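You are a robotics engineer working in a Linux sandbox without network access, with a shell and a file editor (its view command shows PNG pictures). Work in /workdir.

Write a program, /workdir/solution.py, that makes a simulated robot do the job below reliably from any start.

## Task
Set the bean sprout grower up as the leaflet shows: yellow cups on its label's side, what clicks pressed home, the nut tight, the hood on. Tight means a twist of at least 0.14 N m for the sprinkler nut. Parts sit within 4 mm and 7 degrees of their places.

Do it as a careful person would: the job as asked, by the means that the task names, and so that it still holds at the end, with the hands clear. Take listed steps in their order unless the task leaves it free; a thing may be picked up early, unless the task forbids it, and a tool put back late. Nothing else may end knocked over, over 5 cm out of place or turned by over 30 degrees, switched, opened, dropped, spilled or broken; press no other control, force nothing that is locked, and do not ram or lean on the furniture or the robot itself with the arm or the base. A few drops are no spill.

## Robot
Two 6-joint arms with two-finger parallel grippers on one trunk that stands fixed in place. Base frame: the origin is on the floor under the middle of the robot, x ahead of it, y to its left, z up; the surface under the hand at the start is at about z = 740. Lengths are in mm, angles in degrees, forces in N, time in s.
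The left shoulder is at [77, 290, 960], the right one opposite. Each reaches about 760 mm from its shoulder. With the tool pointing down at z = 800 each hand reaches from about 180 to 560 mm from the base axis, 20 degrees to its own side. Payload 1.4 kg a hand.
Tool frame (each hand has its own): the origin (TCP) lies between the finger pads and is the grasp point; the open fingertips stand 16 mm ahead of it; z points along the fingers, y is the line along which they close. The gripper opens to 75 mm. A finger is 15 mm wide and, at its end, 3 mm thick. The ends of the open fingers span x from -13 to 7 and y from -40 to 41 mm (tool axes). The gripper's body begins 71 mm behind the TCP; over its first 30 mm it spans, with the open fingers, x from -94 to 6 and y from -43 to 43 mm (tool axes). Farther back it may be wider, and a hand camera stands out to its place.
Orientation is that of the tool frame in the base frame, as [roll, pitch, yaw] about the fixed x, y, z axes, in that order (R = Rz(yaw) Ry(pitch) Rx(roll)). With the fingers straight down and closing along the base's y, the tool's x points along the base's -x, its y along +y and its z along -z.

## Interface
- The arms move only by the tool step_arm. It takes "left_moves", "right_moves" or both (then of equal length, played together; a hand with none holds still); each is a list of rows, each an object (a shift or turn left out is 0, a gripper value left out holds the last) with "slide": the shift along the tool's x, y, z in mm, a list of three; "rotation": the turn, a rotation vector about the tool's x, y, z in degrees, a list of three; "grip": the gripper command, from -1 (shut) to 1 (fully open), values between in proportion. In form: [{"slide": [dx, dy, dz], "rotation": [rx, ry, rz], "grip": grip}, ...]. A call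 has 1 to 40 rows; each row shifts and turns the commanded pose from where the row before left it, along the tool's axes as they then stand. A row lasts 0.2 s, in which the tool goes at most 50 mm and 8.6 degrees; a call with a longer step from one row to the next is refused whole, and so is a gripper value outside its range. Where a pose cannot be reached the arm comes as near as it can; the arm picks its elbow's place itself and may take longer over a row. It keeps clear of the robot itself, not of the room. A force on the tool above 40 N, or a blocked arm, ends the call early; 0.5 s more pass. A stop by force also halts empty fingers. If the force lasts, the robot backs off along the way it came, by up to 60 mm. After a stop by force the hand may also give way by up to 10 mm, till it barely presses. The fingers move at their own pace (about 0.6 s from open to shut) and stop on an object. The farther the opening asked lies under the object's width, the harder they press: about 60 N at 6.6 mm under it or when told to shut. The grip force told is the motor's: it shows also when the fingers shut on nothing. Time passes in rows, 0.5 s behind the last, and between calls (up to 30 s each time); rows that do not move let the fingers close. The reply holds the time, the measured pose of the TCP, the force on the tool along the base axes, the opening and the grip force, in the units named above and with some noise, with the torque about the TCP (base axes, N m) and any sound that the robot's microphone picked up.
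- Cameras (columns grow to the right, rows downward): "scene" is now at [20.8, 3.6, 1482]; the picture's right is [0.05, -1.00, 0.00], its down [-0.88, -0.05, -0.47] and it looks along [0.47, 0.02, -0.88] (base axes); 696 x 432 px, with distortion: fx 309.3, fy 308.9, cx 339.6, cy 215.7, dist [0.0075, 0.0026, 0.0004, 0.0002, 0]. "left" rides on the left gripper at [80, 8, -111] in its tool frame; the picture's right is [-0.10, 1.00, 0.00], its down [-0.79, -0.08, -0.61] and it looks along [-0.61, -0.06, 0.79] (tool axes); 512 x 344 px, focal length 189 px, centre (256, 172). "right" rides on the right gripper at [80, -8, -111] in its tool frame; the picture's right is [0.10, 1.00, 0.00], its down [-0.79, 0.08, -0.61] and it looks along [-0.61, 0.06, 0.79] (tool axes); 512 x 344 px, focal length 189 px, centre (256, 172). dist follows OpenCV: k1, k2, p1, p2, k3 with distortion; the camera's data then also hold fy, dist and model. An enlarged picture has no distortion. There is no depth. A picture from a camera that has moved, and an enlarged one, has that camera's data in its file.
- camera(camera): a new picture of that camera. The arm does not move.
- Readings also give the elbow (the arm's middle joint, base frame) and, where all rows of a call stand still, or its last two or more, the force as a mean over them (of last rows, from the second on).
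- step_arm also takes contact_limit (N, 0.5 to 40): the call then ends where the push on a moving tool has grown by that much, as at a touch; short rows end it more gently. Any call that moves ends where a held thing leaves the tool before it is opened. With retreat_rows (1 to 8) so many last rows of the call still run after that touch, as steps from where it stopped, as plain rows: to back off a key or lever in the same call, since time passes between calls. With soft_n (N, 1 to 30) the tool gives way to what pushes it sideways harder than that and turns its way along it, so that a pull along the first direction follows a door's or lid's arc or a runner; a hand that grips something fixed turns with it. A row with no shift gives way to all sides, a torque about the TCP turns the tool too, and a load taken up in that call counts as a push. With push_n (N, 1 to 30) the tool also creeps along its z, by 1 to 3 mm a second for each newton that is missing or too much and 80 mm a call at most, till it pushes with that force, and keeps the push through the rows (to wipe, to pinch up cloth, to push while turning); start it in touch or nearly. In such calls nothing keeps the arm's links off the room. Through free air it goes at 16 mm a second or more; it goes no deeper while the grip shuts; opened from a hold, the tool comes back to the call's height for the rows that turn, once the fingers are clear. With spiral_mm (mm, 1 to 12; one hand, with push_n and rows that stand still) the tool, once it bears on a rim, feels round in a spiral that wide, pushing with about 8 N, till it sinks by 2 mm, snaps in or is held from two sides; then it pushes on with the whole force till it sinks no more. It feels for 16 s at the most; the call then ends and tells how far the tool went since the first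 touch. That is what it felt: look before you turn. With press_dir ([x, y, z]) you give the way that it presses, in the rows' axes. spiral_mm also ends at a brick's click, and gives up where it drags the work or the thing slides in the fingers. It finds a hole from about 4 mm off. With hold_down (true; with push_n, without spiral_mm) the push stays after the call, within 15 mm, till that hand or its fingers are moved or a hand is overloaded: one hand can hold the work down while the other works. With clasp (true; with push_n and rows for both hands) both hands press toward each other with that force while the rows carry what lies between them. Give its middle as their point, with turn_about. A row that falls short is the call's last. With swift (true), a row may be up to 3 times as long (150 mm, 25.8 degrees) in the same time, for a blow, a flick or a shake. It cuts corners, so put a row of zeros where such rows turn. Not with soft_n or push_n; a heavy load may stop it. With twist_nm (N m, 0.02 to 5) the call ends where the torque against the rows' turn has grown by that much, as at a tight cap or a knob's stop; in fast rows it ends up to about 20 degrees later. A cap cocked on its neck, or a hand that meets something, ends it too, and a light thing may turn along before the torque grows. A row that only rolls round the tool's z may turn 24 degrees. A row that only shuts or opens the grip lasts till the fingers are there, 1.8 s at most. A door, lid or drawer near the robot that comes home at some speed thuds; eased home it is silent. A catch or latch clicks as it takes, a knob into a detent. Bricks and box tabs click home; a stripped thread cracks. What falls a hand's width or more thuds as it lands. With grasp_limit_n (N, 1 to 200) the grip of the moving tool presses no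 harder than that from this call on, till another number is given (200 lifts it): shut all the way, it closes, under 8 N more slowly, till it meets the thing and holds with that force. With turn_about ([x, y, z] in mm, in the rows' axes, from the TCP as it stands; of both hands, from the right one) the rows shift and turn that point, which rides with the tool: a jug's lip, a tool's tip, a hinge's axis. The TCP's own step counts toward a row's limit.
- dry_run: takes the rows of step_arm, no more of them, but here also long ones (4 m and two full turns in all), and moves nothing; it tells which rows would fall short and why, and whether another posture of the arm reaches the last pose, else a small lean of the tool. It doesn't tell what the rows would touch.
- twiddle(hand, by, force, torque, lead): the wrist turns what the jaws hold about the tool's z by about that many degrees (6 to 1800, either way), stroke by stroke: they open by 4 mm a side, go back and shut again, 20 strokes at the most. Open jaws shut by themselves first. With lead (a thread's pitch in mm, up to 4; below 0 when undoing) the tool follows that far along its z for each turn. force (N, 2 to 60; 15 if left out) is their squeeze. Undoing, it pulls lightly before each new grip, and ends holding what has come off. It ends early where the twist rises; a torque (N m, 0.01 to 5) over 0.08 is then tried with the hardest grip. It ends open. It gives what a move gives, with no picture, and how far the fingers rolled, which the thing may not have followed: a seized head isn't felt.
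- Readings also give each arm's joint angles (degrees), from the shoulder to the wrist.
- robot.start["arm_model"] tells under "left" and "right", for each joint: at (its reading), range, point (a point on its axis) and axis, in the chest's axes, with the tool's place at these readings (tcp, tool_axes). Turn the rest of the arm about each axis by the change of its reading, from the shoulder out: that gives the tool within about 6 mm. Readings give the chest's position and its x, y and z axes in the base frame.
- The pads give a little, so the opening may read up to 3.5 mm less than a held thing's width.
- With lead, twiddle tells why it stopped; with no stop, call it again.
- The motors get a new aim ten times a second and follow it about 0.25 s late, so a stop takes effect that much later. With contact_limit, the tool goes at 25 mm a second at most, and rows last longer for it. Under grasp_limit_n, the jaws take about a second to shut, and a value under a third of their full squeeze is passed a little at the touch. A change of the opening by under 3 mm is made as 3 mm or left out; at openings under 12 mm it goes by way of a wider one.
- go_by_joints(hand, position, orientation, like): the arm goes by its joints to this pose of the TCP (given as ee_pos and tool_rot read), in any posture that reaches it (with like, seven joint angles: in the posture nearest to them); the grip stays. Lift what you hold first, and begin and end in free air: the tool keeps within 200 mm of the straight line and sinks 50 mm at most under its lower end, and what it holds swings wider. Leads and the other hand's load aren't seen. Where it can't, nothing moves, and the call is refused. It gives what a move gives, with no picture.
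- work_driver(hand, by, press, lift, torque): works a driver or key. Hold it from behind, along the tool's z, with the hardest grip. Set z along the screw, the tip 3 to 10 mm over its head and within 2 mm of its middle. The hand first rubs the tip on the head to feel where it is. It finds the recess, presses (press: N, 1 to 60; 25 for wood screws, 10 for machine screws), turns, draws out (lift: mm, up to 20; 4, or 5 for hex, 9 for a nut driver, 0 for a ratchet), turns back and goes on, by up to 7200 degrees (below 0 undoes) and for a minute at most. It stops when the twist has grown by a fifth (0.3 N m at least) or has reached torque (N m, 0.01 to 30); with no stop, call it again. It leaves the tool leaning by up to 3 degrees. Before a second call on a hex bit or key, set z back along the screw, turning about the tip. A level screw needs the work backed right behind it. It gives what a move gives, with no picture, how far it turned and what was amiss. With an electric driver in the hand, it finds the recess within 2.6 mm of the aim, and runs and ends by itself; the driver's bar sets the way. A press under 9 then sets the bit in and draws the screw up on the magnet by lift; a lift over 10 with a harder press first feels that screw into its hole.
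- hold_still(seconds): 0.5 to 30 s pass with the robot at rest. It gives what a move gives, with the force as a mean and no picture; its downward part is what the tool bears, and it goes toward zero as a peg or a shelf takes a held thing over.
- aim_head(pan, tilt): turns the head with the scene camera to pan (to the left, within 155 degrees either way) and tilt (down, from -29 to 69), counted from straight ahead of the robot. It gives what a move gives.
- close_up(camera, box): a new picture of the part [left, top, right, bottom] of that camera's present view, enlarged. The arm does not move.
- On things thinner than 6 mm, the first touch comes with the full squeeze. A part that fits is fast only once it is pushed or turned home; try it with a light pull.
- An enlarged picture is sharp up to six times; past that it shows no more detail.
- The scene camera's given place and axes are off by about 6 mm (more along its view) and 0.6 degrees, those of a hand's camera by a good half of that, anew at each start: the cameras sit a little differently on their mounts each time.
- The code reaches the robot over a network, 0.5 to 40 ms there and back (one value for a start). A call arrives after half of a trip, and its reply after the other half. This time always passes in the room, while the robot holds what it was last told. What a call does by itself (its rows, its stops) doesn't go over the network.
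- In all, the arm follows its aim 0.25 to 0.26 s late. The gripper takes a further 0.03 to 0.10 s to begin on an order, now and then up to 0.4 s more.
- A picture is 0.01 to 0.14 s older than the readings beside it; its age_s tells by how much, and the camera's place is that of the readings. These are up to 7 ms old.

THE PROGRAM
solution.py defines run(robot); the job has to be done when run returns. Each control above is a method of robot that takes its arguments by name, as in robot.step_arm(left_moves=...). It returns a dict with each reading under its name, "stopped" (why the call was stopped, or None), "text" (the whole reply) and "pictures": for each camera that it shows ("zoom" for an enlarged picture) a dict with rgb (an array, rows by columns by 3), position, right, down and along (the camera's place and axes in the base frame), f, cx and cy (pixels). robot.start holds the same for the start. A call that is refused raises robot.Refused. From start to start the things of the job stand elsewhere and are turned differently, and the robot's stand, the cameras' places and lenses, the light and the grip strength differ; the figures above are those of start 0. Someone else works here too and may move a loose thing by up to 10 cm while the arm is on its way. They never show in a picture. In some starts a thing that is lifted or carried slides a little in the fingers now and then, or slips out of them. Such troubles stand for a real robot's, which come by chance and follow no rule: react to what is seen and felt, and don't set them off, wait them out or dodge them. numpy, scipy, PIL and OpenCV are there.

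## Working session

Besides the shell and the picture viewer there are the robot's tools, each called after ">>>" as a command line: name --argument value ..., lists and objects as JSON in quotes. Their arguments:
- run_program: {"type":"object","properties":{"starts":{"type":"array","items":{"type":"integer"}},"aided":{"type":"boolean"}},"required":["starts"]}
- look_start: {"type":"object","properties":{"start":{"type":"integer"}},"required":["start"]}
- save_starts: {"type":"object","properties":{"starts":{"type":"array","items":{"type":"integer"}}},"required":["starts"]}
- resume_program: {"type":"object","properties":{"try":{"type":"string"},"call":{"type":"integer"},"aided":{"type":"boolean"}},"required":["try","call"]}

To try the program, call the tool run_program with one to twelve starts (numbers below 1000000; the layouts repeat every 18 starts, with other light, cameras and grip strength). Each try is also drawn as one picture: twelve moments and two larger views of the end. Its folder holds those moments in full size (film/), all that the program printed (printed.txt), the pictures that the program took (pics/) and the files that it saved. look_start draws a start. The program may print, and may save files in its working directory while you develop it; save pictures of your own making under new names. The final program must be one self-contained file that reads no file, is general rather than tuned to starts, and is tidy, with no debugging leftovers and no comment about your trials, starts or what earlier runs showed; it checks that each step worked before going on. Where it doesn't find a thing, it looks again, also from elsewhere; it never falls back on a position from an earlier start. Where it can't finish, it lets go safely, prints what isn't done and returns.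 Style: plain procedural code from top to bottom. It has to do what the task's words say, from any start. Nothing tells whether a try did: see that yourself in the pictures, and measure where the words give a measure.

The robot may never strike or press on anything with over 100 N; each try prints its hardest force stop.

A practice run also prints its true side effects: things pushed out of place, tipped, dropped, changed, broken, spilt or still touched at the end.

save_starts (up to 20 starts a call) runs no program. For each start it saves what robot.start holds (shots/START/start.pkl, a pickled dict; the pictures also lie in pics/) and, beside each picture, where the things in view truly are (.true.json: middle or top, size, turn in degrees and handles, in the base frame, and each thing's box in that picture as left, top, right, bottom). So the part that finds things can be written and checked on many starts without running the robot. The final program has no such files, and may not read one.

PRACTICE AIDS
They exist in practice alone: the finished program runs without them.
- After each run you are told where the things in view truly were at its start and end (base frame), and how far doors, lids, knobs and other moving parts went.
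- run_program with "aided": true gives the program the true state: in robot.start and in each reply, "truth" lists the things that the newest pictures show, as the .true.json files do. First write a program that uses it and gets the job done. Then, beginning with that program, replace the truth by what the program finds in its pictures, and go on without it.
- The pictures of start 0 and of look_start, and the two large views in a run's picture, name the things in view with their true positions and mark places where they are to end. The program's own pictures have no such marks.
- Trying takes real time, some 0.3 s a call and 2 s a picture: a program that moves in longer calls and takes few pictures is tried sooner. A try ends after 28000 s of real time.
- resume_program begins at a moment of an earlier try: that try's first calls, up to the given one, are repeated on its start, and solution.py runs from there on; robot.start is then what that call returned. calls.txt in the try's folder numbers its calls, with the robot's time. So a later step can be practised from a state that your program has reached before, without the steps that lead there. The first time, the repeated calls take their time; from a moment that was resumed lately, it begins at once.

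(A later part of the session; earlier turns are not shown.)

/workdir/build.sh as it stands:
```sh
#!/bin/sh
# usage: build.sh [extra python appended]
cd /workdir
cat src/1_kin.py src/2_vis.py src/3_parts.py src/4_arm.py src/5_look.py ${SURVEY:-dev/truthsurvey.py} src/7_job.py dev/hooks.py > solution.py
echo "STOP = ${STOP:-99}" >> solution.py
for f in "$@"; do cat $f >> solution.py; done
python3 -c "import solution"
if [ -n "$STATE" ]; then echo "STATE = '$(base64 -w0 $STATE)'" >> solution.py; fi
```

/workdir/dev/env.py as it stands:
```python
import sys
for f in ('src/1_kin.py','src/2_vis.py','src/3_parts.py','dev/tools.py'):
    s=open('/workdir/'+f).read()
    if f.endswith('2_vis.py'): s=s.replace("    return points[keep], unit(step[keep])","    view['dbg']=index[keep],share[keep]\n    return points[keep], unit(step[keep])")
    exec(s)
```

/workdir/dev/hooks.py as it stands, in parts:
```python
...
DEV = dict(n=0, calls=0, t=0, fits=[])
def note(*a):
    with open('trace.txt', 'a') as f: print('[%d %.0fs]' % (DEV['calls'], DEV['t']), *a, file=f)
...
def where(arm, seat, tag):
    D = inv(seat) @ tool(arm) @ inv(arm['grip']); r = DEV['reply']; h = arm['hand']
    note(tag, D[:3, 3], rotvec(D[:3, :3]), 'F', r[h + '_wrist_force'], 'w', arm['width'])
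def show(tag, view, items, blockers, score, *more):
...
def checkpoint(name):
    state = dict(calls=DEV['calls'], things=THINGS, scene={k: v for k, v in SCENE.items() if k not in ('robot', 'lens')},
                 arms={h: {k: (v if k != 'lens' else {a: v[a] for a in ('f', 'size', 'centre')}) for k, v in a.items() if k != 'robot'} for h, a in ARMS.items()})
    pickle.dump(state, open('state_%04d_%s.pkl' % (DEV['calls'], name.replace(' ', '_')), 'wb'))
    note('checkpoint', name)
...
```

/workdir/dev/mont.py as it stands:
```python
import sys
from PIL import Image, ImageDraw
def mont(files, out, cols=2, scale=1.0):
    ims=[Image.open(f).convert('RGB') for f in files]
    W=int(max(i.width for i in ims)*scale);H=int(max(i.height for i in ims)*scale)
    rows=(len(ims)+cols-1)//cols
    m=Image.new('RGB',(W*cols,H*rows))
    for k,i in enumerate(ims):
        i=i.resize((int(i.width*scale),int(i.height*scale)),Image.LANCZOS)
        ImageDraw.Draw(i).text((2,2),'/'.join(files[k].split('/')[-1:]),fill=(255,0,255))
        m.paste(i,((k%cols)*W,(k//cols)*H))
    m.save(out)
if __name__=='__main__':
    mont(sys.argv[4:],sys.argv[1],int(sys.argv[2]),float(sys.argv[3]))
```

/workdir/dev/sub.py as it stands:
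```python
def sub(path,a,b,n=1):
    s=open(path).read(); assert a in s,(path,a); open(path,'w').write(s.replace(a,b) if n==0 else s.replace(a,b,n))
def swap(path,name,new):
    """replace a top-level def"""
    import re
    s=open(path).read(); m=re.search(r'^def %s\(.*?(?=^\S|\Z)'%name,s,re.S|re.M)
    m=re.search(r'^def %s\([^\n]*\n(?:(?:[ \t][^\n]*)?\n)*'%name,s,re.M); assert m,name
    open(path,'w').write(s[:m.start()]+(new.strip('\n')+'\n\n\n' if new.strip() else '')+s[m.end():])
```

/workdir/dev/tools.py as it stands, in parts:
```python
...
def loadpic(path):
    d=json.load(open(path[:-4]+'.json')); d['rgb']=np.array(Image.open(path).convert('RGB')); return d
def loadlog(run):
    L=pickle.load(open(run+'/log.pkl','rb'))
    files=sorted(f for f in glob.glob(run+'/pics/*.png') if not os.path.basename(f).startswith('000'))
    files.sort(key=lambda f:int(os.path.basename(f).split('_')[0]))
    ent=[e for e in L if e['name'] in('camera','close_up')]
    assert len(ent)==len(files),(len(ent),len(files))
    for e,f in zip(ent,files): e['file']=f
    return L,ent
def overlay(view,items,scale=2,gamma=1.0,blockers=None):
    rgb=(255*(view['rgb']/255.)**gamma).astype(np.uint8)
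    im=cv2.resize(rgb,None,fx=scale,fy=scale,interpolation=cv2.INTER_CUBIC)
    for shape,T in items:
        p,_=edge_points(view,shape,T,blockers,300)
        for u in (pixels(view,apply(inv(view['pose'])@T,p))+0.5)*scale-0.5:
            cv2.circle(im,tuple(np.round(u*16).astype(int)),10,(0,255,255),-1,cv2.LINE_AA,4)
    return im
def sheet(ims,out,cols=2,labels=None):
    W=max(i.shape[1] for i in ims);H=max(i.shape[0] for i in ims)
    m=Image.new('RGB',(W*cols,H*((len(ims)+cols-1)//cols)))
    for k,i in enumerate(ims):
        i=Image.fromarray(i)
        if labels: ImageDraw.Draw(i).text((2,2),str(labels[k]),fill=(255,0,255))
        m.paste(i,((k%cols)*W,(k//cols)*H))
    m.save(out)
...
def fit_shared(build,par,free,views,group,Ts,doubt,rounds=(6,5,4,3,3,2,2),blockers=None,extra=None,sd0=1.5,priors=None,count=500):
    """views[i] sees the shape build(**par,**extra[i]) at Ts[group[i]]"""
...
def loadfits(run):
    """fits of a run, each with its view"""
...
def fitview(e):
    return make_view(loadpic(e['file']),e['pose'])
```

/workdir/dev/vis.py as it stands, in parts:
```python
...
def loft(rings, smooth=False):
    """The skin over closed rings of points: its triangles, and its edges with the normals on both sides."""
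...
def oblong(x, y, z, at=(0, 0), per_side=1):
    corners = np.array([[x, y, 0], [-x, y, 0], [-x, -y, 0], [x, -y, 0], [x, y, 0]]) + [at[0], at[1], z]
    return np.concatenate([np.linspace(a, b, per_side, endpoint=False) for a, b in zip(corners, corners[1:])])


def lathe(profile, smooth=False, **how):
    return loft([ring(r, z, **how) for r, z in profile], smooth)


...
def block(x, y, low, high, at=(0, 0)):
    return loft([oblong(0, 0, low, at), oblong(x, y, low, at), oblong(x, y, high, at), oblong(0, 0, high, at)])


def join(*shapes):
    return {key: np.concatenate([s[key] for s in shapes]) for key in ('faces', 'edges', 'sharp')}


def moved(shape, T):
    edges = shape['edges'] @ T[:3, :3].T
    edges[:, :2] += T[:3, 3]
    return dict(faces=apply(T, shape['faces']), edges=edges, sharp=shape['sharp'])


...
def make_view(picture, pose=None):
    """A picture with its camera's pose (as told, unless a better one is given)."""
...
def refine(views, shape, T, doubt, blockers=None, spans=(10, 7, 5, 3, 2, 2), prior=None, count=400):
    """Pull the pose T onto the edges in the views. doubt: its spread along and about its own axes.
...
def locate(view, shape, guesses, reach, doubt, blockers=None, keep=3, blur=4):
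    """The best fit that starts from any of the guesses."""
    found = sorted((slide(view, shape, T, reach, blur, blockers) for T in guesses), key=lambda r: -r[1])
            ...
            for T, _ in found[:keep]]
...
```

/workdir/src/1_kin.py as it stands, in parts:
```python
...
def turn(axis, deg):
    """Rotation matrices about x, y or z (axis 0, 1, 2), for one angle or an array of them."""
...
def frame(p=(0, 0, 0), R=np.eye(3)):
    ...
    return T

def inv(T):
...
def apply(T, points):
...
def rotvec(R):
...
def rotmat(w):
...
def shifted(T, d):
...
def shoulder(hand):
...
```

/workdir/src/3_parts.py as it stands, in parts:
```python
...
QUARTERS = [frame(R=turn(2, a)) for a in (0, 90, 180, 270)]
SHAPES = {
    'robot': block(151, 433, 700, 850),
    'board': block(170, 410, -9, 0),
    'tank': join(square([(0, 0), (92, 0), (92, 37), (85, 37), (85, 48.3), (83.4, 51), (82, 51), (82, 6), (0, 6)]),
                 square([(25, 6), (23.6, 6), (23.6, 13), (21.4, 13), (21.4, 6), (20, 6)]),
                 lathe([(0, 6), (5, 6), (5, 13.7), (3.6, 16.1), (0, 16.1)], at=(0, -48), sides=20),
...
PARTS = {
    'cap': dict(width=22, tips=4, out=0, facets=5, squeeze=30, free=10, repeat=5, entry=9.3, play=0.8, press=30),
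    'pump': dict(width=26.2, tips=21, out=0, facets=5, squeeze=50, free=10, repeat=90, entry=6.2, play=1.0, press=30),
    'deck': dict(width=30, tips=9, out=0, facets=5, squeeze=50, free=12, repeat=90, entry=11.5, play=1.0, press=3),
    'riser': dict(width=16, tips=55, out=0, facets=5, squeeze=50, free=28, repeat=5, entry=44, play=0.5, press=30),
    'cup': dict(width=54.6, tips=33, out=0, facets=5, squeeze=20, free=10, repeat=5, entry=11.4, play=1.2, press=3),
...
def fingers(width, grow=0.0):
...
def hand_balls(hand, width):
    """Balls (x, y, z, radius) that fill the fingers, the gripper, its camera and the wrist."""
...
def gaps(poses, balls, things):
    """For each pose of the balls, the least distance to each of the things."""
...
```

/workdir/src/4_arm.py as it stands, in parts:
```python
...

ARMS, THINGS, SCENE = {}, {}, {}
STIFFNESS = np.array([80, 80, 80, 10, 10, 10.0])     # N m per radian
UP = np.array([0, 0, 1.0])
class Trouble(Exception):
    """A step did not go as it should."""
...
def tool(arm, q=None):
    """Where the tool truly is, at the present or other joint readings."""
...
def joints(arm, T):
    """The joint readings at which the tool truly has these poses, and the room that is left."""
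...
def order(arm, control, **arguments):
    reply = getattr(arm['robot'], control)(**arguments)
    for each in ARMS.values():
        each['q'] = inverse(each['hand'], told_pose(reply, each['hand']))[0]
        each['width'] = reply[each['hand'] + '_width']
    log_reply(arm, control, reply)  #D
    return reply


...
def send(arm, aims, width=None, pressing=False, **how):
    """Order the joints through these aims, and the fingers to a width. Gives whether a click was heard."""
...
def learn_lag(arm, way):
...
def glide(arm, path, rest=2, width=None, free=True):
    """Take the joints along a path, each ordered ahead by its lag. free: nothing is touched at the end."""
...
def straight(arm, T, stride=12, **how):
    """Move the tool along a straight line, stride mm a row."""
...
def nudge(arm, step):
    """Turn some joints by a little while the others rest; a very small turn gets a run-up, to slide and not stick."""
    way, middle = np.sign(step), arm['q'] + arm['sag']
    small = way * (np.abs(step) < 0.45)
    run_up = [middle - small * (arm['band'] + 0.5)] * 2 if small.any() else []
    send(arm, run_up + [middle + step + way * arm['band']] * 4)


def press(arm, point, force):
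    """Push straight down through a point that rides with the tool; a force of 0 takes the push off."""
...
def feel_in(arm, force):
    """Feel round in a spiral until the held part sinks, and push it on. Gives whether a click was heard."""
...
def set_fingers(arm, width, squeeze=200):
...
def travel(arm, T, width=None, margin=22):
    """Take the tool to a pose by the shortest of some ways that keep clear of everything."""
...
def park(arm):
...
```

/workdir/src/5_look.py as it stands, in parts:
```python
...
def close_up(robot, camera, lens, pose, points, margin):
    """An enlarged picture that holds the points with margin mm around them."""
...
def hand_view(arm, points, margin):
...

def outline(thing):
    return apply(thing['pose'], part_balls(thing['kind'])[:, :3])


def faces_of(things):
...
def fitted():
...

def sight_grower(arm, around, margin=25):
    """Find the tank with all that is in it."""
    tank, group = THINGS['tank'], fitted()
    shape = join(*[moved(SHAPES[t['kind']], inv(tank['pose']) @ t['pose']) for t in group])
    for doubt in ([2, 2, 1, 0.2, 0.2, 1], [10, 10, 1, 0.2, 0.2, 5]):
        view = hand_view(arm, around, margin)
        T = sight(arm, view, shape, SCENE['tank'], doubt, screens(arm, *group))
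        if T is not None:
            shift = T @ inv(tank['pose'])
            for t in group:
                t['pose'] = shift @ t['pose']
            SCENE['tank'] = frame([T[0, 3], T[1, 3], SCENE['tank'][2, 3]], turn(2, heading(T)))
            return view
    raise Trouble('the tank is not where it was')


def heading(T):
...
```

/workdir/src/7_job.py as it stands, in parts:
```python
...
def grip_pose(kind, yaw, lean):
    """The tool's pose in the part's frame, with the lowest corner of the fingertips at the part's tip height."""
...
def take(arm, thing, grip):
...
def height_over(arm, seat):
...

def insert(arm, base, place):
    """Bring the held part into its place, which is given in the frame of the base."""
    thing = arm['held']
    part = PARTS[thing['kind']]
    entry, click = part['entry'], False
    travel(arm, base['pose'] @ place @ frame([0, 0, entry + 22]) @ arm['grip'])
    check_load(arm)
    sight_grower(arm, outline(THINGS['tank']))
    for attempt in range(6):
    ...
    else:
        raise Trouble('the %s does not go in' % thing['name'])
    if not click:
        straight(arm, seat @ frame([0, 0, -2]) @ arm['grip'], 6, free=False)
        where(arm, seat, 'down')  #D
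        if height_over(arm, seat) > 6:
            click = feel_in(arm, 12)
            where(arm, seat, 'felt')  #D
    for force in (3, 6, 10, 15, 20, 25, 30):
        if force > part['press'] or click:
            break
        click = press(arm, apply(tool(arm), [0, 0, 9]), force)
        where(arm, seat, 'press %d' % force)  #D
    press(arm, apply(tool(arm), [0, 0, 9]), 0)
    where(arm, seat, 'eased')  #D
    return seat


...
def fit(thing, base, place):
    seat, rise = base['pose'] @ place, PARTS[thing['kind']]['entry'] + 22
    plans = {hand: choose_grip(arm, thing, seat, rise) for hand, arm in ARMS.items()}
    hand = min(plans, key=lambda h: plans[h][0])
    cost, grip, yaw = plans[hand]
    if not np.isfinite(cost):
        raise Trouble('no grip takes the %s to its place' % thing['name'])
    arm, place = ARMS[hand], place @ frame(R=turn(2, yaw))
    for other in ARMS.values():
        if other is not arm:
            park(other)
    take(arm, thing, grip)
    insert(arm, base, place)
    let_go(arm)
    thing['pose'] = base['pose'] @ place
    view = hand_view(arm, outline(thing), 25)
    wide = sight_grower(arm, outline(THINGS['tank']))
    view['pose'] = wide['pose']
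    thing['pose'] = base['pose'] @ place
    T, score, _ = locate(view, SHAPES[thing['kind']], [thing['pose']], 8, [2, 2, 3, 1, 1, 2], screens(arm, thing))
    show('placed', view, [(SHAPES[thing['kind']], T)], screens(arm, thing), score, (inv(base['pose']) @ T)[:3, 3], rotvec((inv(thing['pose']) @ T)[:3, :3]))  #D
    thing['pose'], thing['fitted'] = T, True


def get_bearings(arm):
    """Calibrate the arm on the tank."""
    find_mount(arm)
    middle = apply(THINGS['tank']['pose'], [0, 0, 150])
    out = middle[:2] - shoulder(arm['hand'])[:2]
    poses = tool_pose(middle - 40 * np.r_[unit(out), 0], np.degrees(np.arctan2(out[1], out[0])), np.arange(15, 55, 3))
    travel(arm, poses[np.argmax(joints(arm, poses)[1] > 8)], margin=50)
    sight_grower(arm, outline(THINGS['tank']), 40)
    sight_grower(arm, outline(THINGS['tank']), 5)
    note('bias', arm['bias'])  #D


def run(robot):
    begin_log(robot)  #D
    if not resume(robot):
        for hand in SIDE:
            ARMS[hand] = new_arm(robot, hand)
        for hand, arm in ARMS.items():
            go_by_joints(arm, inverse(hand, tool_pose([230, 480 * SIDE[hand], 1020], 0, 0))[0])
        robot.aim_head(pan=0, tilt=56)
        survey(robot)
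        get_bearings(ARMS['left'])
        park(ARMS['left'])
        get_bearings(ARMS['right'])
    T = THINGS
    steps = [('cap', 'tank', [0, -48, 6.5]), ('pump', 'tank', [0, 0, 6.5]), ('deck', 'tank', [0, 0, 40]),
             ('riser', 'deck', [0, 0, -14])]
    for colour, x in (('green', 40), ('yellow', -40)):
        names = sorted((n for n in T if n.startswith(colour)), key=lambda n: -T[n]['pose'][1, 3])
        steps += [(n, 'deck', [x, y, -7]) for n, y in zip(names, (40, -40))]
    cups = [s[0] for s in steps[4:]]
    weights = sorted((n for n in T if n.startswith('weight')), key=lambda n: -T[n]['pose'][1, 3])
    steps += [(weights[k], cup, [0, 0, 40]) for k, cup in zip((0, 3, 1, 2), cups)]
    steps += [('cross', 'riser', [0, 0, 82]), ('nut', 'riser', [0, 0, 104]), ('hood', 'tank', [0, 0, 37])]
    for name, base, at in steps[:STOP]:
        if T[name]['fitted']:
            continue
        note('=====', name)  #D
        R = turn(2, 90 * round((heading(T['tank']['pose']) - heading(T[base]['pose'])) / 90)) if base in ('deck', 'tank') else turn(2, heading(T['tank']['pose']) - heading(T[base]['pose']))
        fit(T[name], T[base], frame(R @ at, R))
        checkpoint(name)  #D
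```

```bash
cd /workdir; cp -r src /tmp/src_old; python3 - <<'E'
import sys; sys.path.insert(0,'dev')
from sub import *
sub('src/4_arm.py',"ARMS, THINGS, SCENE = {}, {}, {}\n","ARMS, THINGS, SCENE, HEARD = {}, {}, {}, []\n")
sub('src/4_arm.py',"""        each['width'] = reply[each['hand'] + '_width']
""","""        each['width'], each['twist'] = reply[each['hand'] + '_width'], reply[each['hand'] + '_moment'][2]
    HEARD.extend(word for word in ('pop', 'snap', 'click', 'crack') if word in str(reply.get('heard')))
""")
sub('src/4_arm.py',"""    send(arm, run_up + [middle + step + way * arm['band']] * 4)
""","""    send(arm, run_up + [middle + step + way * arm['band']] * 4)
    learn_lag(arm, way)
""")
sub('src/5_look.py','''def sight_grower(arm, around, margin=25):
    """Find the tank with all that is in it."""
    tank, group = THINGS['tank'], fitted()
    shape = join(*[moved(SHAPES[t['kind']], inv(tank['pose']) @ t['pose']) for t in group])
''','''def grower_shape():
    return join(*[moved(SHAPES[t['kind']], inv(THINGS['tank']['pose']) @ t['pose']) for t in fitted()])


def sight_grower(arm, around, margin=25):
    """Find the tank with all that is in it."""
    tank, group, shape = THINGS['tank'], fitted(), grower_shape()
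''')
swap('src/5_look.py','screens','''
def hand_faces(arm):
    return apply(tool(arm), join(fingers(arm['width'], 0.8), block(50, 52, -101, -58, (-42, 0)))['faces'])


def screens(arm, *wanted):
    """The faces that may hide the wanted things from the hand's camera."""
    if arm['held'] is not None:
        arm['held']['pose'] = tool(arm) @ inv(arm['grip'])
    others = [t for t in THINGS.values() if not any(t is w for w in wanted)
              and (t['kind'] == 'robot' or np.linalg.norm(t['pose'][:3, 3] - tool(arm)[:3, 3]) < 300)]
    return np.concatenate([hand_faces(arm), faces_of(others)])
''')
sub('src/5_look.py',"def outline(thing):",'''def scene_view(points, margin):
    return make_view(close_up(SCENE['robot'], 'scene', SCENE['lens'], SCENE['pose'], points, margin), SCENE['pose'])


def outline(thing):''')
sub('src/7_job.py',"def get_bearings(arm):",'''# ---------------------------------------------------------------- the nut

NUT_OPEN = 42


def choose_stroke():
    """The arm, the lean, the first heading and the length of the best stroke for turning the nut."""
    yaws, leans, options = np.arange(-180, 180, 3), np.arange(20, 51, 5), []
    things = [t for t in THINGS.values() if t['kind'] not in ('nut', 'cross', 'riser')]
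    for arm in ARMS.values():
        for lean in leans:
            poses = frame(THINGS['nut']['pose'][:3, 3]) @ grip_pose('nut', yaws, lean + 0 * yaws)
            able = (joints(arm, poses)[1] > 8) & (gaps(poses, hand_balls(arm['hand'], NUT_OPEN), things).min(1) > 5)
            for span in np.split(yaws[able], np.flatnonzero(np.diff(yaws[able]) > 3) + 1):
                if len(span) > 14:
                    length = min(np.ptp(span), 162)
                    options.append((length - 2 * lean + 0.01 * np.ptp(span), arm, lean, span.mean() + length / 2, length))
    if not options:
        raise Trouble('no arm can turn the nut')
    return max(options, key=lambda option: option[0])[1:]


def look_at_nut(arm):
    """Find the cross and the nut afresh. Gives the gap that is left between them."""
    nut, cross = THINGS['nut'], THINGS['cross']
    view, height = hand_view(arm, outline(cross), 6), (inv(cross['pose']) @ nut['pose'])[2, 3]
    C, score, _ = locate(view, SHAPES['cross'], [cross['pose'] @ frame(R=turn(2, a)) for a in range(-45, 45, 9)], 8,
                         [2, 2, 2, 0.3, 0.3, 5], screens(arm, cross))
    shift = C[:3, 3] - cross['pose'][:3, 3]
    show('cross', view, [(SHAPES['cross'], C)], screens(arm, cross), score, shift, heading(C))  #D
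    if score < 0.35:
        raise Trouble('the cross is not seen')
    for thing in fitted():
        thing['pose'] = shifted(thing['pose'], shift)
    cross['pose'] = frame(C[:3, 3], turn(2, heading(C)))
    fits = [refine([view], SHAPES['nut'], cross['pose'] @ frame([0, 0, height], turn(2, a)), [0.3, 0.3, 1.5, 0.3, 0.3, 8],
                   screens(arm, nut), (12, 8, 6, 4, 3, 3, 2, 2), count=200) for a in (0, 9, 18, 27)]
    nut['pose'], score, _ = max(fits, key=lambda r: r[1])
    show('nut', view, [(SHAPES['nut'], nut['pose'])], screens(arm, nut), score, (inv(C) @ nut['pose'])[:3, 3], heading(nut['pose']))  #D
    if score < 0.35:
        raise Trouble('the nut is not seen on the riser')
    return (inv(cross['pose']) @ nut['pose'])[2, 3] - 10


def stroke(arm, lean, first, end, most, rate):
    """Grip the nut by the flats nearest to the first heading and turn it on, by rate degrees a row.

    Gives the twist that is read at the end."""
    nut = THINGS['nut']['pose']
    middle, yaw = nut[:3, 3] + 1.2 * UP, first - (first - heading(nut)) % 36
    angles = np.linspace(0, min(most, yaw - end), 2 + int(min(most, yaw - end) / rate))
    poses = frame(middle) @ grip_pose('nut', yaw - angles, lean + 0 * angles)
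    straight(arm, poses[0], 6)
    set_fingers(arm, 0, 25 if rate > 4 else 50)
    if not 23 < arm['width'] < 32:
        raise Trouble('the fingers did not close on the nut')
    glide(arm, joints(arm, poses[1:])[0], rest=0, free=False)
    twist = arm['twist']
    note('stroke %.0f by %.0f rate %.1f twist %.2f w %.1f' % (yaw, angles[-1], rate, twist, arm['width']), DEV['reply'][arm['hand'] + '_wrist_force'], arm['aim'] - arm['q'], 'dz %.1f' % (tool(arm)[2, 3] - poses[-1, 2, 3]))  #D
    send(arm, [arm['aim']] * 5)
    press(arm, middle, 0)
    if HEARD[-1:] == ['pop']:
        press_home(arm, 25)
    set_fingers(arm, NUT_OPEN)
    back = np.linspace(yaw - angles[-1], first - 18, 2 + int(abs(first - 18 - yaw + angles[-1]) / 7))
    glide(arm, joints(arm, frame(middle + 3 * UP) @ grip_pose('nut', back, lean + 0 * back))[0])
    return twist


def tighten():
    """Run the nut down till it is tight; the riser then turns along, until the cross is square with the tank."""
    arm, lean, first, length = choose_stroke()
    note('strokes', arm['hand'], lean, first, length)  #D
    park_others(arm)
    start = grip_pose('nut', first - 18, lean)
    travel(arm, frame(THINGS['nut']['pose'][:3, 3]) @ start @ frame([0, 0, -40]), NUT_OPEN)
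    sight_grower(arm, outline(THINGS['tank']))
    straight(arm, frame(THINGS['nut']['pose'][:3, 3] + 4 * UP) @ start)
    idle, tight = [], False
    for _ in range(60):
        if tight:
            sight_grower(arm, outline(THINGS['tank']), 0)
        gap = look_at_nut(arm)
        skew = (heading(THINGS['cross']['pose']) - heading(THINGS['tank']['pose']) + 3) % 90 - 3
        robot = arm['robot']; truth_nut(robot, gap, skew)  #D
        if tight and skew < 3:
            return straight(arm, tool(arm) @ frame([0, 0, -40]))
        twist = stroke(arm, lean, first, first - length, skew if tight else length, 7 if gap > 1 and not tight else 2.5)
        if twist > (np.median(idle) if len(idle) > 2 else 0.1) + 0.2 and gap < 2.5:
            tight = True
        elif gap > 1:
            idle.append(twist)
    raise Trouble('the nut does not get tight')


# ---------------------------------------------------------------- the hood

def see_hood(arm, hood, reach):
    """Learn from the scene camera how the hood stands over the tank."""
    tank, group = THINGS['tank'], fitted()
    hood['pose'] = tool(arm) @ inv(arm['grip'])
    view = scene_view(np.vstack([outline(hood), outline(tank)]), 8 + reach)
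    blockers = np.concatenate([hand_faces(arm), faces_of([hood])])
    T, score, _ = locate(view, grower_shape(), [tank['pose']], reach, np.array([1, 1, 0.5, 0.03, 0.03, 0.3]) * reach / 3, blockers)
    show('scenetank', view, [(grower_shape(), T)], blockers, score, (inv(tank['pose']) @ T)[:3, 3], rotvec((inv(tank['pose']) @ T)[:3, :3]))  #D
    SCENE['pose'] = view['pose'] = tank['pose'] @ inv(T) @ view['pose']
    blockers = np.concatenate([hand_faces(arm), faces_of(group)])
    draws = np.random.default_rng(0).normal(size=(8, 3)) * reach / 8
    guesses = [hood['pose']] + [hood['pose'] @ frame([0, 0, 0], rotmat(w)) for w in draws]
    H, hood_score, _ = locate(view, SHAPES['hood'], guesses, reach, np.array([1, 1, 1, 0.5, 0.5, 0.5]) * reach / 3, blockers)
    show('scenehood', view, [(SHAPES['hood'], H)], blockers, hood_score, (inv(hood['pose']) @ H)[:3, 3], (inv(tank['pose']) @ H)[:3, 3], rotvec((inv(tank['pose']) @ H)[:3, :3]))  #D
    if min(score, hood_score) < 0.25:
        raise Trouble('the hood is not seen over the tank')
    hood['pose'], arm['grip'] = H, inv(H) @ tool(arm)


def misfit(thing, seat):
    """How far the corners of a thing lie from where they would on the seat: sideways, and upward."""
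    corners = oblong(90, 90, 0)
    miss = apply(inv(seat) @ thing['pose'], corners) - corners
    return np.abs(miss[:, :2]).max(), miss[:, 2].max()


def cover(arm, seat):
    """Lower the hood over the grower onto the tank's shoulder."""
    hood = arm['held']
    travel(arm, seat @ frame([0, 0, 115]) @ arm['grip'], margin=15)
    see_hood(arm, hood, 24)
    straight(arm, seat @ frame([0, 0, 110]) @ arm['grip'], 8)
    for _ in range(4):
        for _ in range(5):
            straight(arm, seat @ frame([0, 0, 21]) @ arm['grip'], 8)
            see_hood(arm, hood, 9)
            note('misfit', misfit(hood, seat))  #D
            if misfit(hood, seat)[0] < 2:
                break
        straight(arm, seat @ frame([0, 0, -2]) @ arm['grip'], 4, free=False)
        where(arm, seat, 'down')  #D
        if height_over(arm, seat) > 5:
            feel_in(arm, 12)
            where(arm, seat, 'felt')  #D
        press_home(arm, PARTS['hood']['press'])
        see_hood(arm, hood, 9)
        note('misfit', misfit(hood, seat))  #D
        if max(misfit(hood, seat)) < 4:
            return
    raise Trouble('the hood does not go on')


def get_bearings(arm):''')
sub('src/7_job.py','''    for force in (3, 6, 10, 15, 20, 25, 30):
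        if force > part['press'] or click:
            break
        click = press(arm, apply(tool(arm), [0, 0, 9]), force)
        where(arm, seat, 'press %d' % force)  #D
    press(arm, apply(tool(arm), [0, 0, 9]), 0)
''','''    press_home(arm, 0 if click else part['press'])
''')
sub('src/7_job.py',"def insert(arm, base, place):",'''def press_home(arm, most):
    """Press what the fingers hold down, harder and harder till it clicks, and ease off."""
    for force in (3, 6, 10, 15, 20, 25, 30):
        if force > most or press(arm, apply(tool(arm), [0, 0, 9]), force):
            break
        note('press', force, tool(arm)[:3, 3])  #D
    press(arm, apply(tool(arm), [0, 0, 9]), 0)


def insert(arm, base, place):''')
sub('src/7_job.py','''    for other in ARMS.values():
        if other is not arm:
            park(other)
    take(arm, thing, grip)
    insert(arm, base, place)
''','''    park_others(arm)
    take(arm, thing, grip)
    if thing['kind'] == 'hood':
        cover(arm, base['pose'] @ place)
    else:
        insert(arm, base, place)
''')
sub('src/7_job.py',"PARTS[thing['kind']]['entry'] + 22\n    plans","PARTS[thing['kind']]['entry'] + (110 if thing['kind'] == 'hood' else 22)\n    plans")
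sub('src/7_job.py',"[0, 0, 104]","[0, 0, 99.5]")
sub('src/7_job.py',"        checkpoint(name)  #D","        if name == 'nut':\n            checkpoint('nuton')  #D\n            tighten()\n        checkpoint(name)  #D")
sub('src/7_job.py',"    T = THINGS\n","    T = THINGS\n    lens = make_view(robot.camera(camera='scene')['pictures']['scene']); SCENE.update(robot=robot, lens=lens, pose=lens['pose'])\n")
open('src/4_arm.py','a').write('''

def park_others(arm):
    for other in ARMS.values():
        if other is not arm:
            park(other)
''')
open('dev/hooks.py','a').write('''def truth_nut(robot, gap, skew):
    d = {t['name'][-5:]: t['yaw'] for t in DEV.get('truth', []) if any(k in t['name'] for k in ('nut', 'cross', 'tank', 'riser'))}
    note('gap %.2f skew %.1f' % (gap, skew), d, 'rel', (d.get('r nut', 0) - d.get(' pipe', 0) + 180) % 360 - 180)
''')
E
sed -i "s/'hood': dict(\(.*\)press=30)/'hood': dict(\1press=20)/" src/3_parts.py
STATE=runs/018_start1/state_0439_cross.pkl ./build.sh
```

```text
(no output)
```

>>> resume_program --try "018_start1" --call 439 --aided true

```text
start 1: the program crashed; ended at 743 s after 41 calls; force stops 0; side effects: none; picture: runs/025_start1/film.png
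truly, at the start (base frame, mm): cup deck middle [430.0, 225.0, 764.0], turned -90.0 degrees; soybean cup middle [322.0, 474.0, 767.0], turned -67.0 degrees; bean weight middle [257.0, 168.0, 764.0], turned -63.0 degrees; soybean cup middle [255.0, -160.0, 776.0], turned -90.0 degrees; bean weight middle [255.0, 78.0, 764.0], turned -90.0 degrees; mung bean cup middle [287.0, -250.0, 776.0], turned -13.0 degrees; bean weight middle [255.0, 1.0, 764.0], turned -90.0 degrees; mung bean cup middle [265.0, 291.0, 776.0], turned -123.0 degrees; bean weight middle [216.0, -71.0, 764.0], turned -149.0 degrees; sprinkler cross middle [255.0, -355.0, 762.0], turned -90.0 degrees; smoked hood middle [430.0, -222.0, 813.0], turned -90.0 degrees; drain cap middle [340.0, -355.0, 759.0], turned -90.0 degrees; water pump middle [588.0, 330.0, 755.0], turned -108.0 degrees; riser pipe middle [400.0, 362.0, 802.0], turned -90.0 degrees; sprinkler nut middle [470.0, -392.0, 756.0], turned -63.0 degrees; grey sprouter board middle [370.0, 0.0, 754.0], turned -90.0 degrees
truly, at the end (base frame, mm): cup deck middle [431.0, 1.0, 804.0], turned -90.0 degrees; soybean cup middle [392.0, 41.0, 809.0], turned -139.0 degrees; bean weight middle [468.0, 39.0, 837.0], turned -92.0 degrees; soybean cup middle [392.0, -37.0, 809.0], turned -100.0 degrees; bean weight middle [393.0, 39.0, 837.0], turned -100.0 degrees; mung bean cup middle [472.0, -38.0, 809.0], turned 164.0 degrees; bean weight middle [394.0, -37.0, 837.0], turned -112.0 degrees; mung bean cup middle [469.0, 39.0, 809.0], turned -123.0 degrees; bean weight middle [471.0, -38.0, 837.0], turned 149.0 degrees; sprinkler cross middle [430.0, 0.0, 862.0], turned -3.0 degrees; smoked hood middle [430.0, -222.0, 813.0], turned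 -90.0 degrees; riser pipe middle [430.0, 0.0, 829.0], turned -146.0 degrees; sprinkler nut middle [430.0, 0.0, 882.0], turned -141.0 degrees; sprouter tank middle [430.0, 0.0, 774.0], turned -90.0 degrees; grey sprouter board middle [370.0, 0.0, 754.0], turned -90.0 degrees; sprouter leaflet middle [666.0, 67.0, 873.0], turned -91.0 degrees
Traceback (most recent call last):
  File "solution.py", line 1251, in run
    tighten()
    ~~~~~~~^^
  File "solution.py", line 1141, in tighten
    gap = look_at_nut(arm)
  File "solution.py", line 1090, in look_at_nut
    raise Trouble('the cross is not seen')
<run_path>.Trouble: the cross is not seen
```

```bash
cd /workdir; cut -c1-200 runs/025_start1/trace.txt; cd runs/025_start1; python3 ../../dev/mont.py /tmp/a.png 2 1 $(ls v*.jpg | tail -4)
```

```text
[440 0s] ===== nut
[440 0s] grip left nut lean -35 yaw 0 0 cost inf inf inf
[440 0s] grip right nut lean 20 yaw 324 42 cost 126 101 25
[440 0s] travel right [ 453.45 -389.38  806.06] len 494 lack 0.0
[442 680s] v001 sight 0.92 [-1.15 -1.62 -1.89] [-0.26  0.4   0.25] [4.2  4.19 2.48 1.11 1.1  2.1 ]
[444 682s] v002 near 0.94 [ 0.54  0.63 -0.  ] [ 0.14 -2.49 -8.36]
[445 684s] miss [-1.52 -0.89 -1.13]
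[446 685s] width 28.5
[448 686s] v003 load 0.90 [ 0.04 -0.1   0.15] [ 0.26 -0.09  0.7 ] [0.13 0.04 0.2  0.26 0.19 0.22] 28.5 26.5
[448 686s] travel right [430.89  -0.19 927.23] len 504 lack 0.3
[450 692s] v004 load 0.88 [ 0.09 -0.01 -0.11] [0.07 0.12 0.12] [0.14 0.05 0.22 0.26 0.22 0.23] 28.5 25.7
[451 692s] v005 sight 0.52 [-0.6   1.97  0.48] [ 0.32  0.75 -0.31] [4.11 3.93 2.58 0.54 0.57 1.21]
[453 694s] v006 sight 0.47 [-0.45 -0.31  1.18] [0.02 0.79 0.25] [3.63 3.52 2.45 0.49 0.51 1.19]
[454 694s] v007 load 0.89 [ 0.07 -0.01 -0.1 ] [-0.01  0.04 -0.02] [0.13 0.05 0.22 0.26 0.21 0.21] 28.5 25.9
[454 694s] v008 base 0.48 [0.74 0.16 0.07] [0.62 3.32 1.55 2.35 0.39 8.68]
[454 694s] line [-0.87 -0.93] gap 6.5
[455 697s] line [-0.62 -0.47] gap 5.8
[456 699s] line [0.65 0.69] gap 5.4
[457 701s] line [-0.1  -0.01] gap 5.9
[458 702s] lowered [-0.22  0.16  5.77] [-0.01  0.15  0.08] F [-4.0, -2.0, 2.2] w 28.5
[459 704s] pushed [-2.02  1.18 -1.01] [0.5  0.78 0.08] F [-1.0, 0.9, 4.5] w 28.5
[460 706s] eased [-1.66  1.25 -0.02] [0.51 0.64 0.01] F [-0.4, -0.4, -0.9] w 28.5
[461 707s] down [-1.39  1.1   0.48] [ 0.25  0.46 -0.02] F [3.4, 3.0, 1.7] w 28.5
[462 708s] press 3 [431.08  -1.43 896.82]
[463 709s] eased [-1.82  0.83  0.08] [0.32 0.4  0.01] F [0.2, 0.5, 0.6] w 28.5
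[467 712s] v009 sight 0.53 [ 1.64 -0.62  0.28] [-0.12  0.12 -0.26] [3.68 3.57 2.44 0.47 0.49 1.19]
[467 712s] v010 placed 0.91 [  0.27  -1.48 101.01] [-0.25 -0.28 -0.33]
[467 712s] checkpoint nuton
[467 712s] strokes left 20 42.0 162
[467 712s] travel right [ 230. -480. 1020.] len 513 lack 0.0
[468 718s] travel left [416.53  -7.96 933.96] len 531 lack 0.0
[470 724s] v011 sight 0.50 [-0.98  1.62  0.67] [ 0.03 -0.01  0.65] [3.78 3.82 2.49 0.5  0.53 1.16]
[472 726s] v012 cross 0.55 [ 0.75 -0.34 -0.83] 90.8789928672747
[472 726s] v013 nut 0.82 [ 0.04 -0.04 18.84] 114.18743553355353
[472 726s] gap 8.84 skew -0.2 {'cross': 1.0, ' pipe': -143.0, 'r nut': -12.0, ' tank': -90.0} rel 131.0
[475 734s] stroke 6 by 126 rate 7.0 twist 0.07 w 27.4 [-7.0, 3.9, -0.1] [ 0.5  -0.38 -1.19  1.72 -0.97 -2.26] dz -8.5
[480 743s] v014 cross 0.22 [ 3.11 -1.57  4.68] 89.91442780030019
```

View /tmp/a.png

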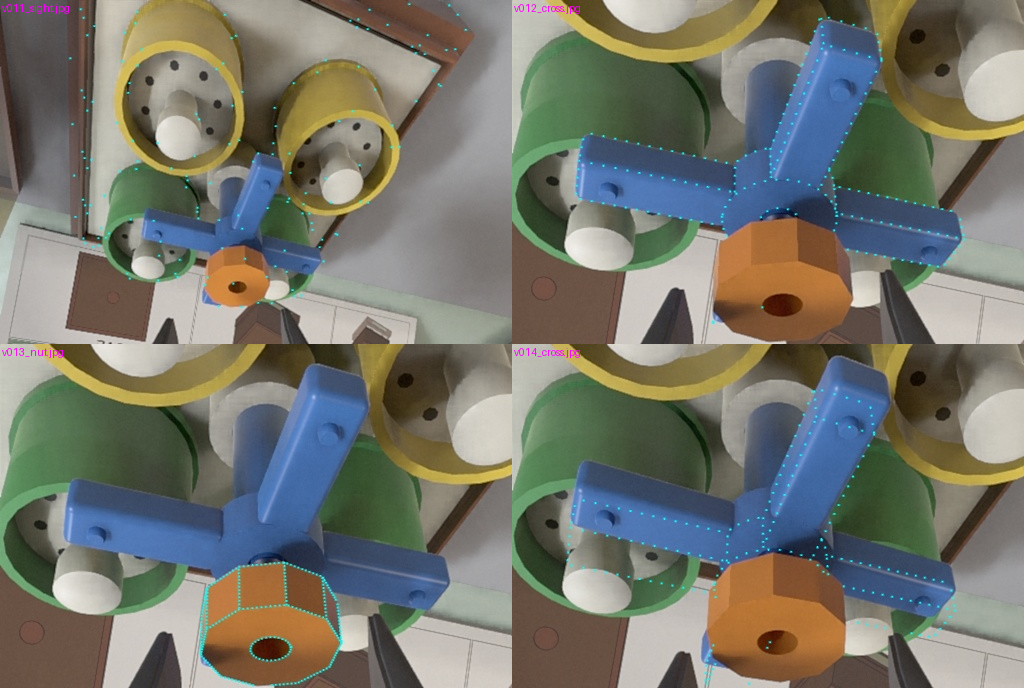

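```bash
cd /workdir; python3 - <<'E'
import pickle,glob,numpy as np
np.set_printoptions(precision=2,suppress=True)
for f in sorted(glob.glob('runs/018_start1/state*'))+sorted(glob.glob('runs/025_start1/state*')):
    s=pickle.load(open(f,'rb'))
    print(f[-22:])
    for h,a in s['arms'].items(): print('  ',h,a['sag'],a['band'],a['bias'])
E
sed -n 1,12p runs/025_start1/calls.txt | cut -c1-200; tail -12 runs/025_start1/calls.txt | cut -c1-200; grep -h 'shut\|rate' runs/02[12]_start1/trace.txt | cut -c1-170 | head -24
```

```text
e_0218_green_cup_1.pkl
   left [-0.09  0.05  0.17 -0.37  0.02  0.07] [0.17 1.11 0.75 0.75 0.51 0.62] [-0.32  0.49  0.22  0.12  1.7   0.99  1.26 -1.34  1.86]
   right [ 0.53 -0.61  0.19  0.08  0.32 -0.03] [0.16 1.15 0.59 0.45 0.53 0.68] [-0.05  0.5   0.05 -0.27  0.9   3.1   1.7  -0.25  1.29]
_0241_yellow_cup_1.pkl
   left [-0.02 -0.26 -0.17 -0.4   0.33  0.06] [0.15 1.11 0.79 0.74 0.48 0.63] [-0.4   0.41  0.52  0.01  1.82  1.13  2.03 -1.5   2.33]
   right [0.16 0.01 0.14 0.16 0.24 0.32] [0.19 1.12 0.57 0.48 0.55 0.71] [-0.05  0.5   0.05 -0.27  0.9   3.1   1.7  -0.25  1.29]
_0267_yellow_cup_2.pkl
   left [ 0.04  0.28 -0.2  -0.33  0.07 -0.01] [0.17 1.08 0.8  0.76 0.51 0.65] [-0.4   0.41  0.52  0.01  1.82  1.13  2.03 -1.5   2.33]
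   right [ 0.38 -0.71 -0.01  0.44  0.26  0.21] [0.21 0.97 0.62 0.51 0.52 0.74] [ 0.05  0.31  0.76 -0.45  0.8   3.06  2.48 -1.14  1.96]
tate_0303_weight_1.pkl
   left [ 0.04  0.28 -0.2  -0.33  0.07 -0.01] [0.17 1.08 0.8  0.76 0.51 0.65] [-0.4   0.41  0.52  0.01  1.82  1.13  2.03 -1.5   2.33]
   right [ 0.42 -0.51  0.33 -0.11  0.18 -0.11] [0.16 1.09 0.72 0.61 0.53 0.7 ] [-0.18  0.31  0.9  -0.52  0.26  3.16  1.87 -0.85  1.51]
tate_0337_weight_4.pkl
   left [ 0.04  0.28 -0.2  -0.33  0.07 -0.01] [0.17 1.08 0.8  0.76 0.51 0.65] [-0.4   0.41  0.52  0.01  1.82  1.13  2.03 -1.5   2.33]
   right [-0.09 -0.32 -0.39  0.42  0.1  -0.09] [0.18 1.   0.72 0.64 0.55 0.66] [ 0.16 -0.11  0.59  0.3   0.26  3.43  2.66 -0.67  0.43]
tate_0364_weight_2.pkl
   left [ 0.04  0.28 -0.2  -0.33  0.07 -0.01] [0.17 1.08 0.8  0.76 0.51 0.65] [-0.4   0.41  0.52  0.01  1.82  1.13  2.03 -1.5   2.33]
   right [-0.06 -0.3   0.02 -0.18  0.28  0.03] [0.14 1.08 0.77 0.74 0.61 0.7 ] [ 0.07  0.14  0.53  0.35  0.29  3.53  2.56 -0.27 -0.15]
tate_0401_weight_3.pkl
   left [ 0.04  0.28 -0.2  -0.33  0.07 -0.01] [0.17 1.08 0.8  0.76 0.51 0.65] [-0.4   0.41  0.52  0.01  1.82  1.13  2.03 -1.5   2.33]
   right [ 0.05 -0.25 -0.04  0.09  0.09  0.02] [0.13 1.06 0.71 0.71 0.65 0.74] [-0.02 -0.15  0.64  0.26  0.51  3.34  2.57 -0.31 -0.85]
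1/state_0439_cross.pkl
   left [ 0.04  0.28 -0.2  -0.33  0.07 -0.01] [0.17 1.08 0.8  0.76 0.51 0.65] [-0.4   0.41  0.52  0.01  1.82  1.13  2.03 -1.5   2.33]
   right [ 0.07 -0.54 -0.17 -0.03 -0.06  0.07] [0.17 1.06 0.63 0.61 0.66 0.71] [-0.19  0.03  0.7  -0.32  1.06  3.27  2.22 -0.63 -0.64]
1/state_0467_nuton.pkl
   left [ 0.04  0.28 -0.2  -0.33  0.07 -0.01] [0.17 1.08 0.8  0.76 0.51 0.65] [-0.4   0.41  0.52  0.01  1.82  1.13  2.03 -1.5   2.33]
   right [-0.11 -0.03 -0.84  0.35 -0.18  0.06] [0.12 1.15 0.72 0.68 0.62 0.7 ] [ 0.1  -0.17  1.07 -0.81  0.59  3.47  1.75 -0.8  -0.85]
1 1.5 s go_by_joints
2 3.0 s go_by_joints
3 4.1 s aim_head
4 4.1 s camera
5 4.1 s close_up
6 9.8 s step_arm
7 9.8 s close_up
8 10.2 s close_up
9 15.4 s step_arm
10 15.4 s close_up
11 20.8 s step_arm
12 20.8 s close_up
469 724.1 s step_arm
470 724.1 s close_up
471 726.4 s step_arm
472 726.4 s close_up
473 728.5 s step_arm
474 730.0 s step_arm
475 734.4 s step_arm
476 735.9 s step_arm
477 737.2 s step_arm
478 738.1 s step_arm
479 743.4 s step_arm
480 743.4 s close_up
[475 724s] shut yaw -68.7 z 897.2 M [-0.04, -0.03, 0.03] F [-1.6, -0.7, 1.6] lag [-0.42  0.87 -0.04 -0.06  0.79 -0.34] w 28.5
[481 739s] shut yaw -66.8 z 893.5 M [-0.02, -0.01, -0.04] F [0.1, 1.0, -0.2] lag [-0.25 -1.43 -0.41  0.33  0.89  0.47] w 28.9
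[487 754s] shut yaw -67.3 z 894.6 M [0.02, 0.04, 0.07] F [-3.8, -0.8, -0.7] lag [-0.22  1.24 -0.86  0.55 -0.44 -0.62] w 28.9
[493 769s] shut yaw -68.5 z 893.2 M [0.0, 0.01, 0.03] F [1.3, 1.0, -0.6] lag [-0.12 -1.26 -0.55 -0.42  0.37 -0.52] w 27.7
[499 784s] shut yaw -70.7 z 887.9 M [-0.02, 0.1, 0.02] F [6.0, 4.7, 0.7] lag [-0.16 -1.23 -0.43  0.54 -0.5  -0.72] w 27.7
[505 798s] shut yaw -68.1 z 889.3 M [0.02, 0.06, 0.07] F [-0.4, 0.1, 1.9] lag [-0.13  1.16 -0.34  0.26 -0.57 -0.98] w 28.9
[511 813s] shut yaw -66.9 z 893.2 M [0.01, -0.04, -0.04] F [-3.2, -2.3, -0.3] lag [-0.09  1.47 -1.23  0.72 -0.48  0.42] w 28.9
[517 828s] shut yaw -67.2 z 890.2 M [-0.01, 0.04, 0.04] F [-4.2, -1.7, -0.2] lag [-0.1   1.45 -1.61  1.25 -0.56 -0.93] w 28.9
[523 842s] shut yaw -68.9 z 887.4 M [0.03, -0.01, 0.05] F [2.3, 0.5, 0.2] lag [ 0.03 -1.19 -0.3   0.34 -0.49 -0.85] w 27.7
[529 857s] shut yaw -71.9 z 886.4 M [-0.01, 0.0, 0.02] F [5.6, 3.8, 0.5] lag [-0.02 -1.25 -0.27  0.81 -0.6  -0.61] w 27.4
[535 872s] shut yaw -69.3 z 891.0 M [-0.01, 0.01, 0.03] F [3.8, 3.2, -0.2] lag [-0.01 -1.5  -0.56 -0.86 -0.75 -0.78] w 28.5
[541 886s] shut yaw -68.2 z 884.9 M [-0.07, 0.13, 0.02] F [6.1, 5.1, 0.9] lag [ 0.05 -1.3  -0.35  0.65 -0.59 -0.77] w 28.9
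[547 902s] shut yaw -67.9 z 887.7 M [-0.05, -0.06, 0.03] F [-4.9, -3.1, -0.5] lag [ 0.    1.21 -1.34  1.23  0.68 -0.87] w 28.9
[553 916s] shut yaw -68.4 z 886.3 M [0.01, 0.0, 0.04] F [1.8, 1.2, -0.1] lag [ 0.15 -1.09 -0.39  0.59 -0.68 -1.01] w 27.7
[559 931s] shut yaw -72.0 z 885.2 M [0.02, 0.06, 0.03] F [3.9, 2.9, 1.2] lag [ 0.02 -1.05 -0.54  0.91 -0.56 -0.7 ] w 27.4
[564 936s] shut yaw -69.9 z 892.3 Mz 0.0 tw -1.79 f [29.09 17.46  6.59] lag [-0.13  1.12 -0.4   0.54  0.61  0.53] dq [ 0.01 -0.24  0.43 -0.53 -0.1  -1.06] w 27.0
[586 960s] shut yaw -67.0 z 889.7 Mz -0.05 tw -0.77 f [11.63  5.81 -0.56] lag [-0.2   0.54  0.8  -0.39  0.51  0.36] dq [ 0.01 -0.25  0.46 -0.55 -0.07 -1.06] w 28.5
[624 992s] shut yaw -63.6 z 888.8 Mz -0.07 tw -1.02 f [16.65  9.19  1.5 ] lag [-0.2   0.67  0.49 -0.05  0.43  0.07] dq [ 0.01 -0.25  0.46 -0.56 -0.06 -1.06] w 28.9
```

```bash
cd /workdir; cat > dev/x1.py <<'E'
exec(open('/workdir/dev/env.py').read())
def build(R,h0,h1,L,w,z0,z1,r,L0):
    def sect(x,k):
        a=np.radians([22.5,67.5]); pts=[]
        for sy,sz,aa in ((1,1,a),(-1,1,a[::-1]),(-1,-1,a),(1,-1,a[::-1])):
            for t in aa: pts.append([x,sy*(w-r+k*r*np.cos(t)/0.924),(z0+z1)/2+sz*((z1-z0)/2-r+k*r*np.sin(t)/0.924)])
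        return np.array(pts)
    mid=lambda x: np.tile([x,0,(z0+z1)/2],(8,1))
    arm=loft([mid(L0),sect(L0,1),sect(L-0.6*r,1),sect(L,0.4),mid(L)],True)
    return join(lathe([(4.5,4),(4.5,h0),(R,h0),(R,h1),(4.5,h1),(4.5,4)]),*[moved(arm,T) for T in QUARTERS])
p0=dict(R=13.2,h0=0,h1=9.6,L=45,w=5.6,z0=0.3,z1=9.7,r=1.5,L0=7)
views=[];Ts=[];bl=[]
for run in ('018_start1','025_start1'):
    F=loadfits('runs/'+run)
    for n,e in F.items():
        if (run=='018_start1' and n>=71 and e['tag'] in('sight','near','load','placed') and np.linalg.norm(e['T'][:2,3]-[430,0])>100) or e['tag']=='cross' and e['score']>.4 or (run=='018_start1' and n==80):
            v=fitview(e); T=e['T']
            if e['tag']=='load': continue
            h=min(e['arms'],key=lambda h:np.linalg.norm(e['arms'][h]['tool'][:3,3]-v['pose'][:3,3])); a=e['arms'][h]
            B=apply(a['tool'],fingers(a['width'],0.8)['faces'])
            if e['tag']=='cross': B=np.concatenate([B,apply(e['things']['nut'][1],SHAPES['nut']['faces'])])
            T,sc,_=refine([v],build(**p0),T,[2,2,2,1,1,2],B); print(run,n,e['tag'],e['score'],sc); views.append(v);Ts.append(T);bl.append(B)
for s in (0,2,4,6,7,14):
    L,ent=loadlog('runs/007_start%d'%s)
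    for e in ent:
        if 'cross' in str(e.get('tag')):
            v=make_view(loadpic(e['file'])); T=frame([e['P'][0],e['P'][1],757])
            T,sc,_=locate(v,build(**p0),[T],25,[8,8,8,1,1,1]); print(s,sc)
            views.append(v);Ts.append(T);bl.append(None)
free=[k for k in p0 if k not in('L','h0','L0')]
p,Ts=fit_shared(build,p0,free,views,list(range(len(views))),Ts,[5,5,5,1,1,2],rounds=(5,4,4,3,3,2,2),count=700,sd0=1,blockers=bl)
sheet([overlay(views[i],[(build(**p),Ts[i])],1.3,0.7,bl[i]) for i in (0,1,2,3)],'/tmp/a.png')
E
python3 dev/x1.py
```

```text
018_start1 71 sight 0.6555359166721573 0.6935204438649504
018_start1 72 near 0.6672926221867942 0.6588248471409016
018_start1 80 placed 0.727853574353757 0.6772341874436016
025_start1 12 cross 0.5548609163026793 0.5421497185248606
0 0.730542375516458
2 0.721696090378198
4 0.7395877255000715
6 0.7731506678567436
7 0.7133200924757834
14 0.6892372825010933
R=13.09(0.03) h1=9.99(0.13) w=5.77(0.03) z0=0.03(0.13) z1=9.99(0.13) r=1.75(0.12) score 0.79 min 0.71
```

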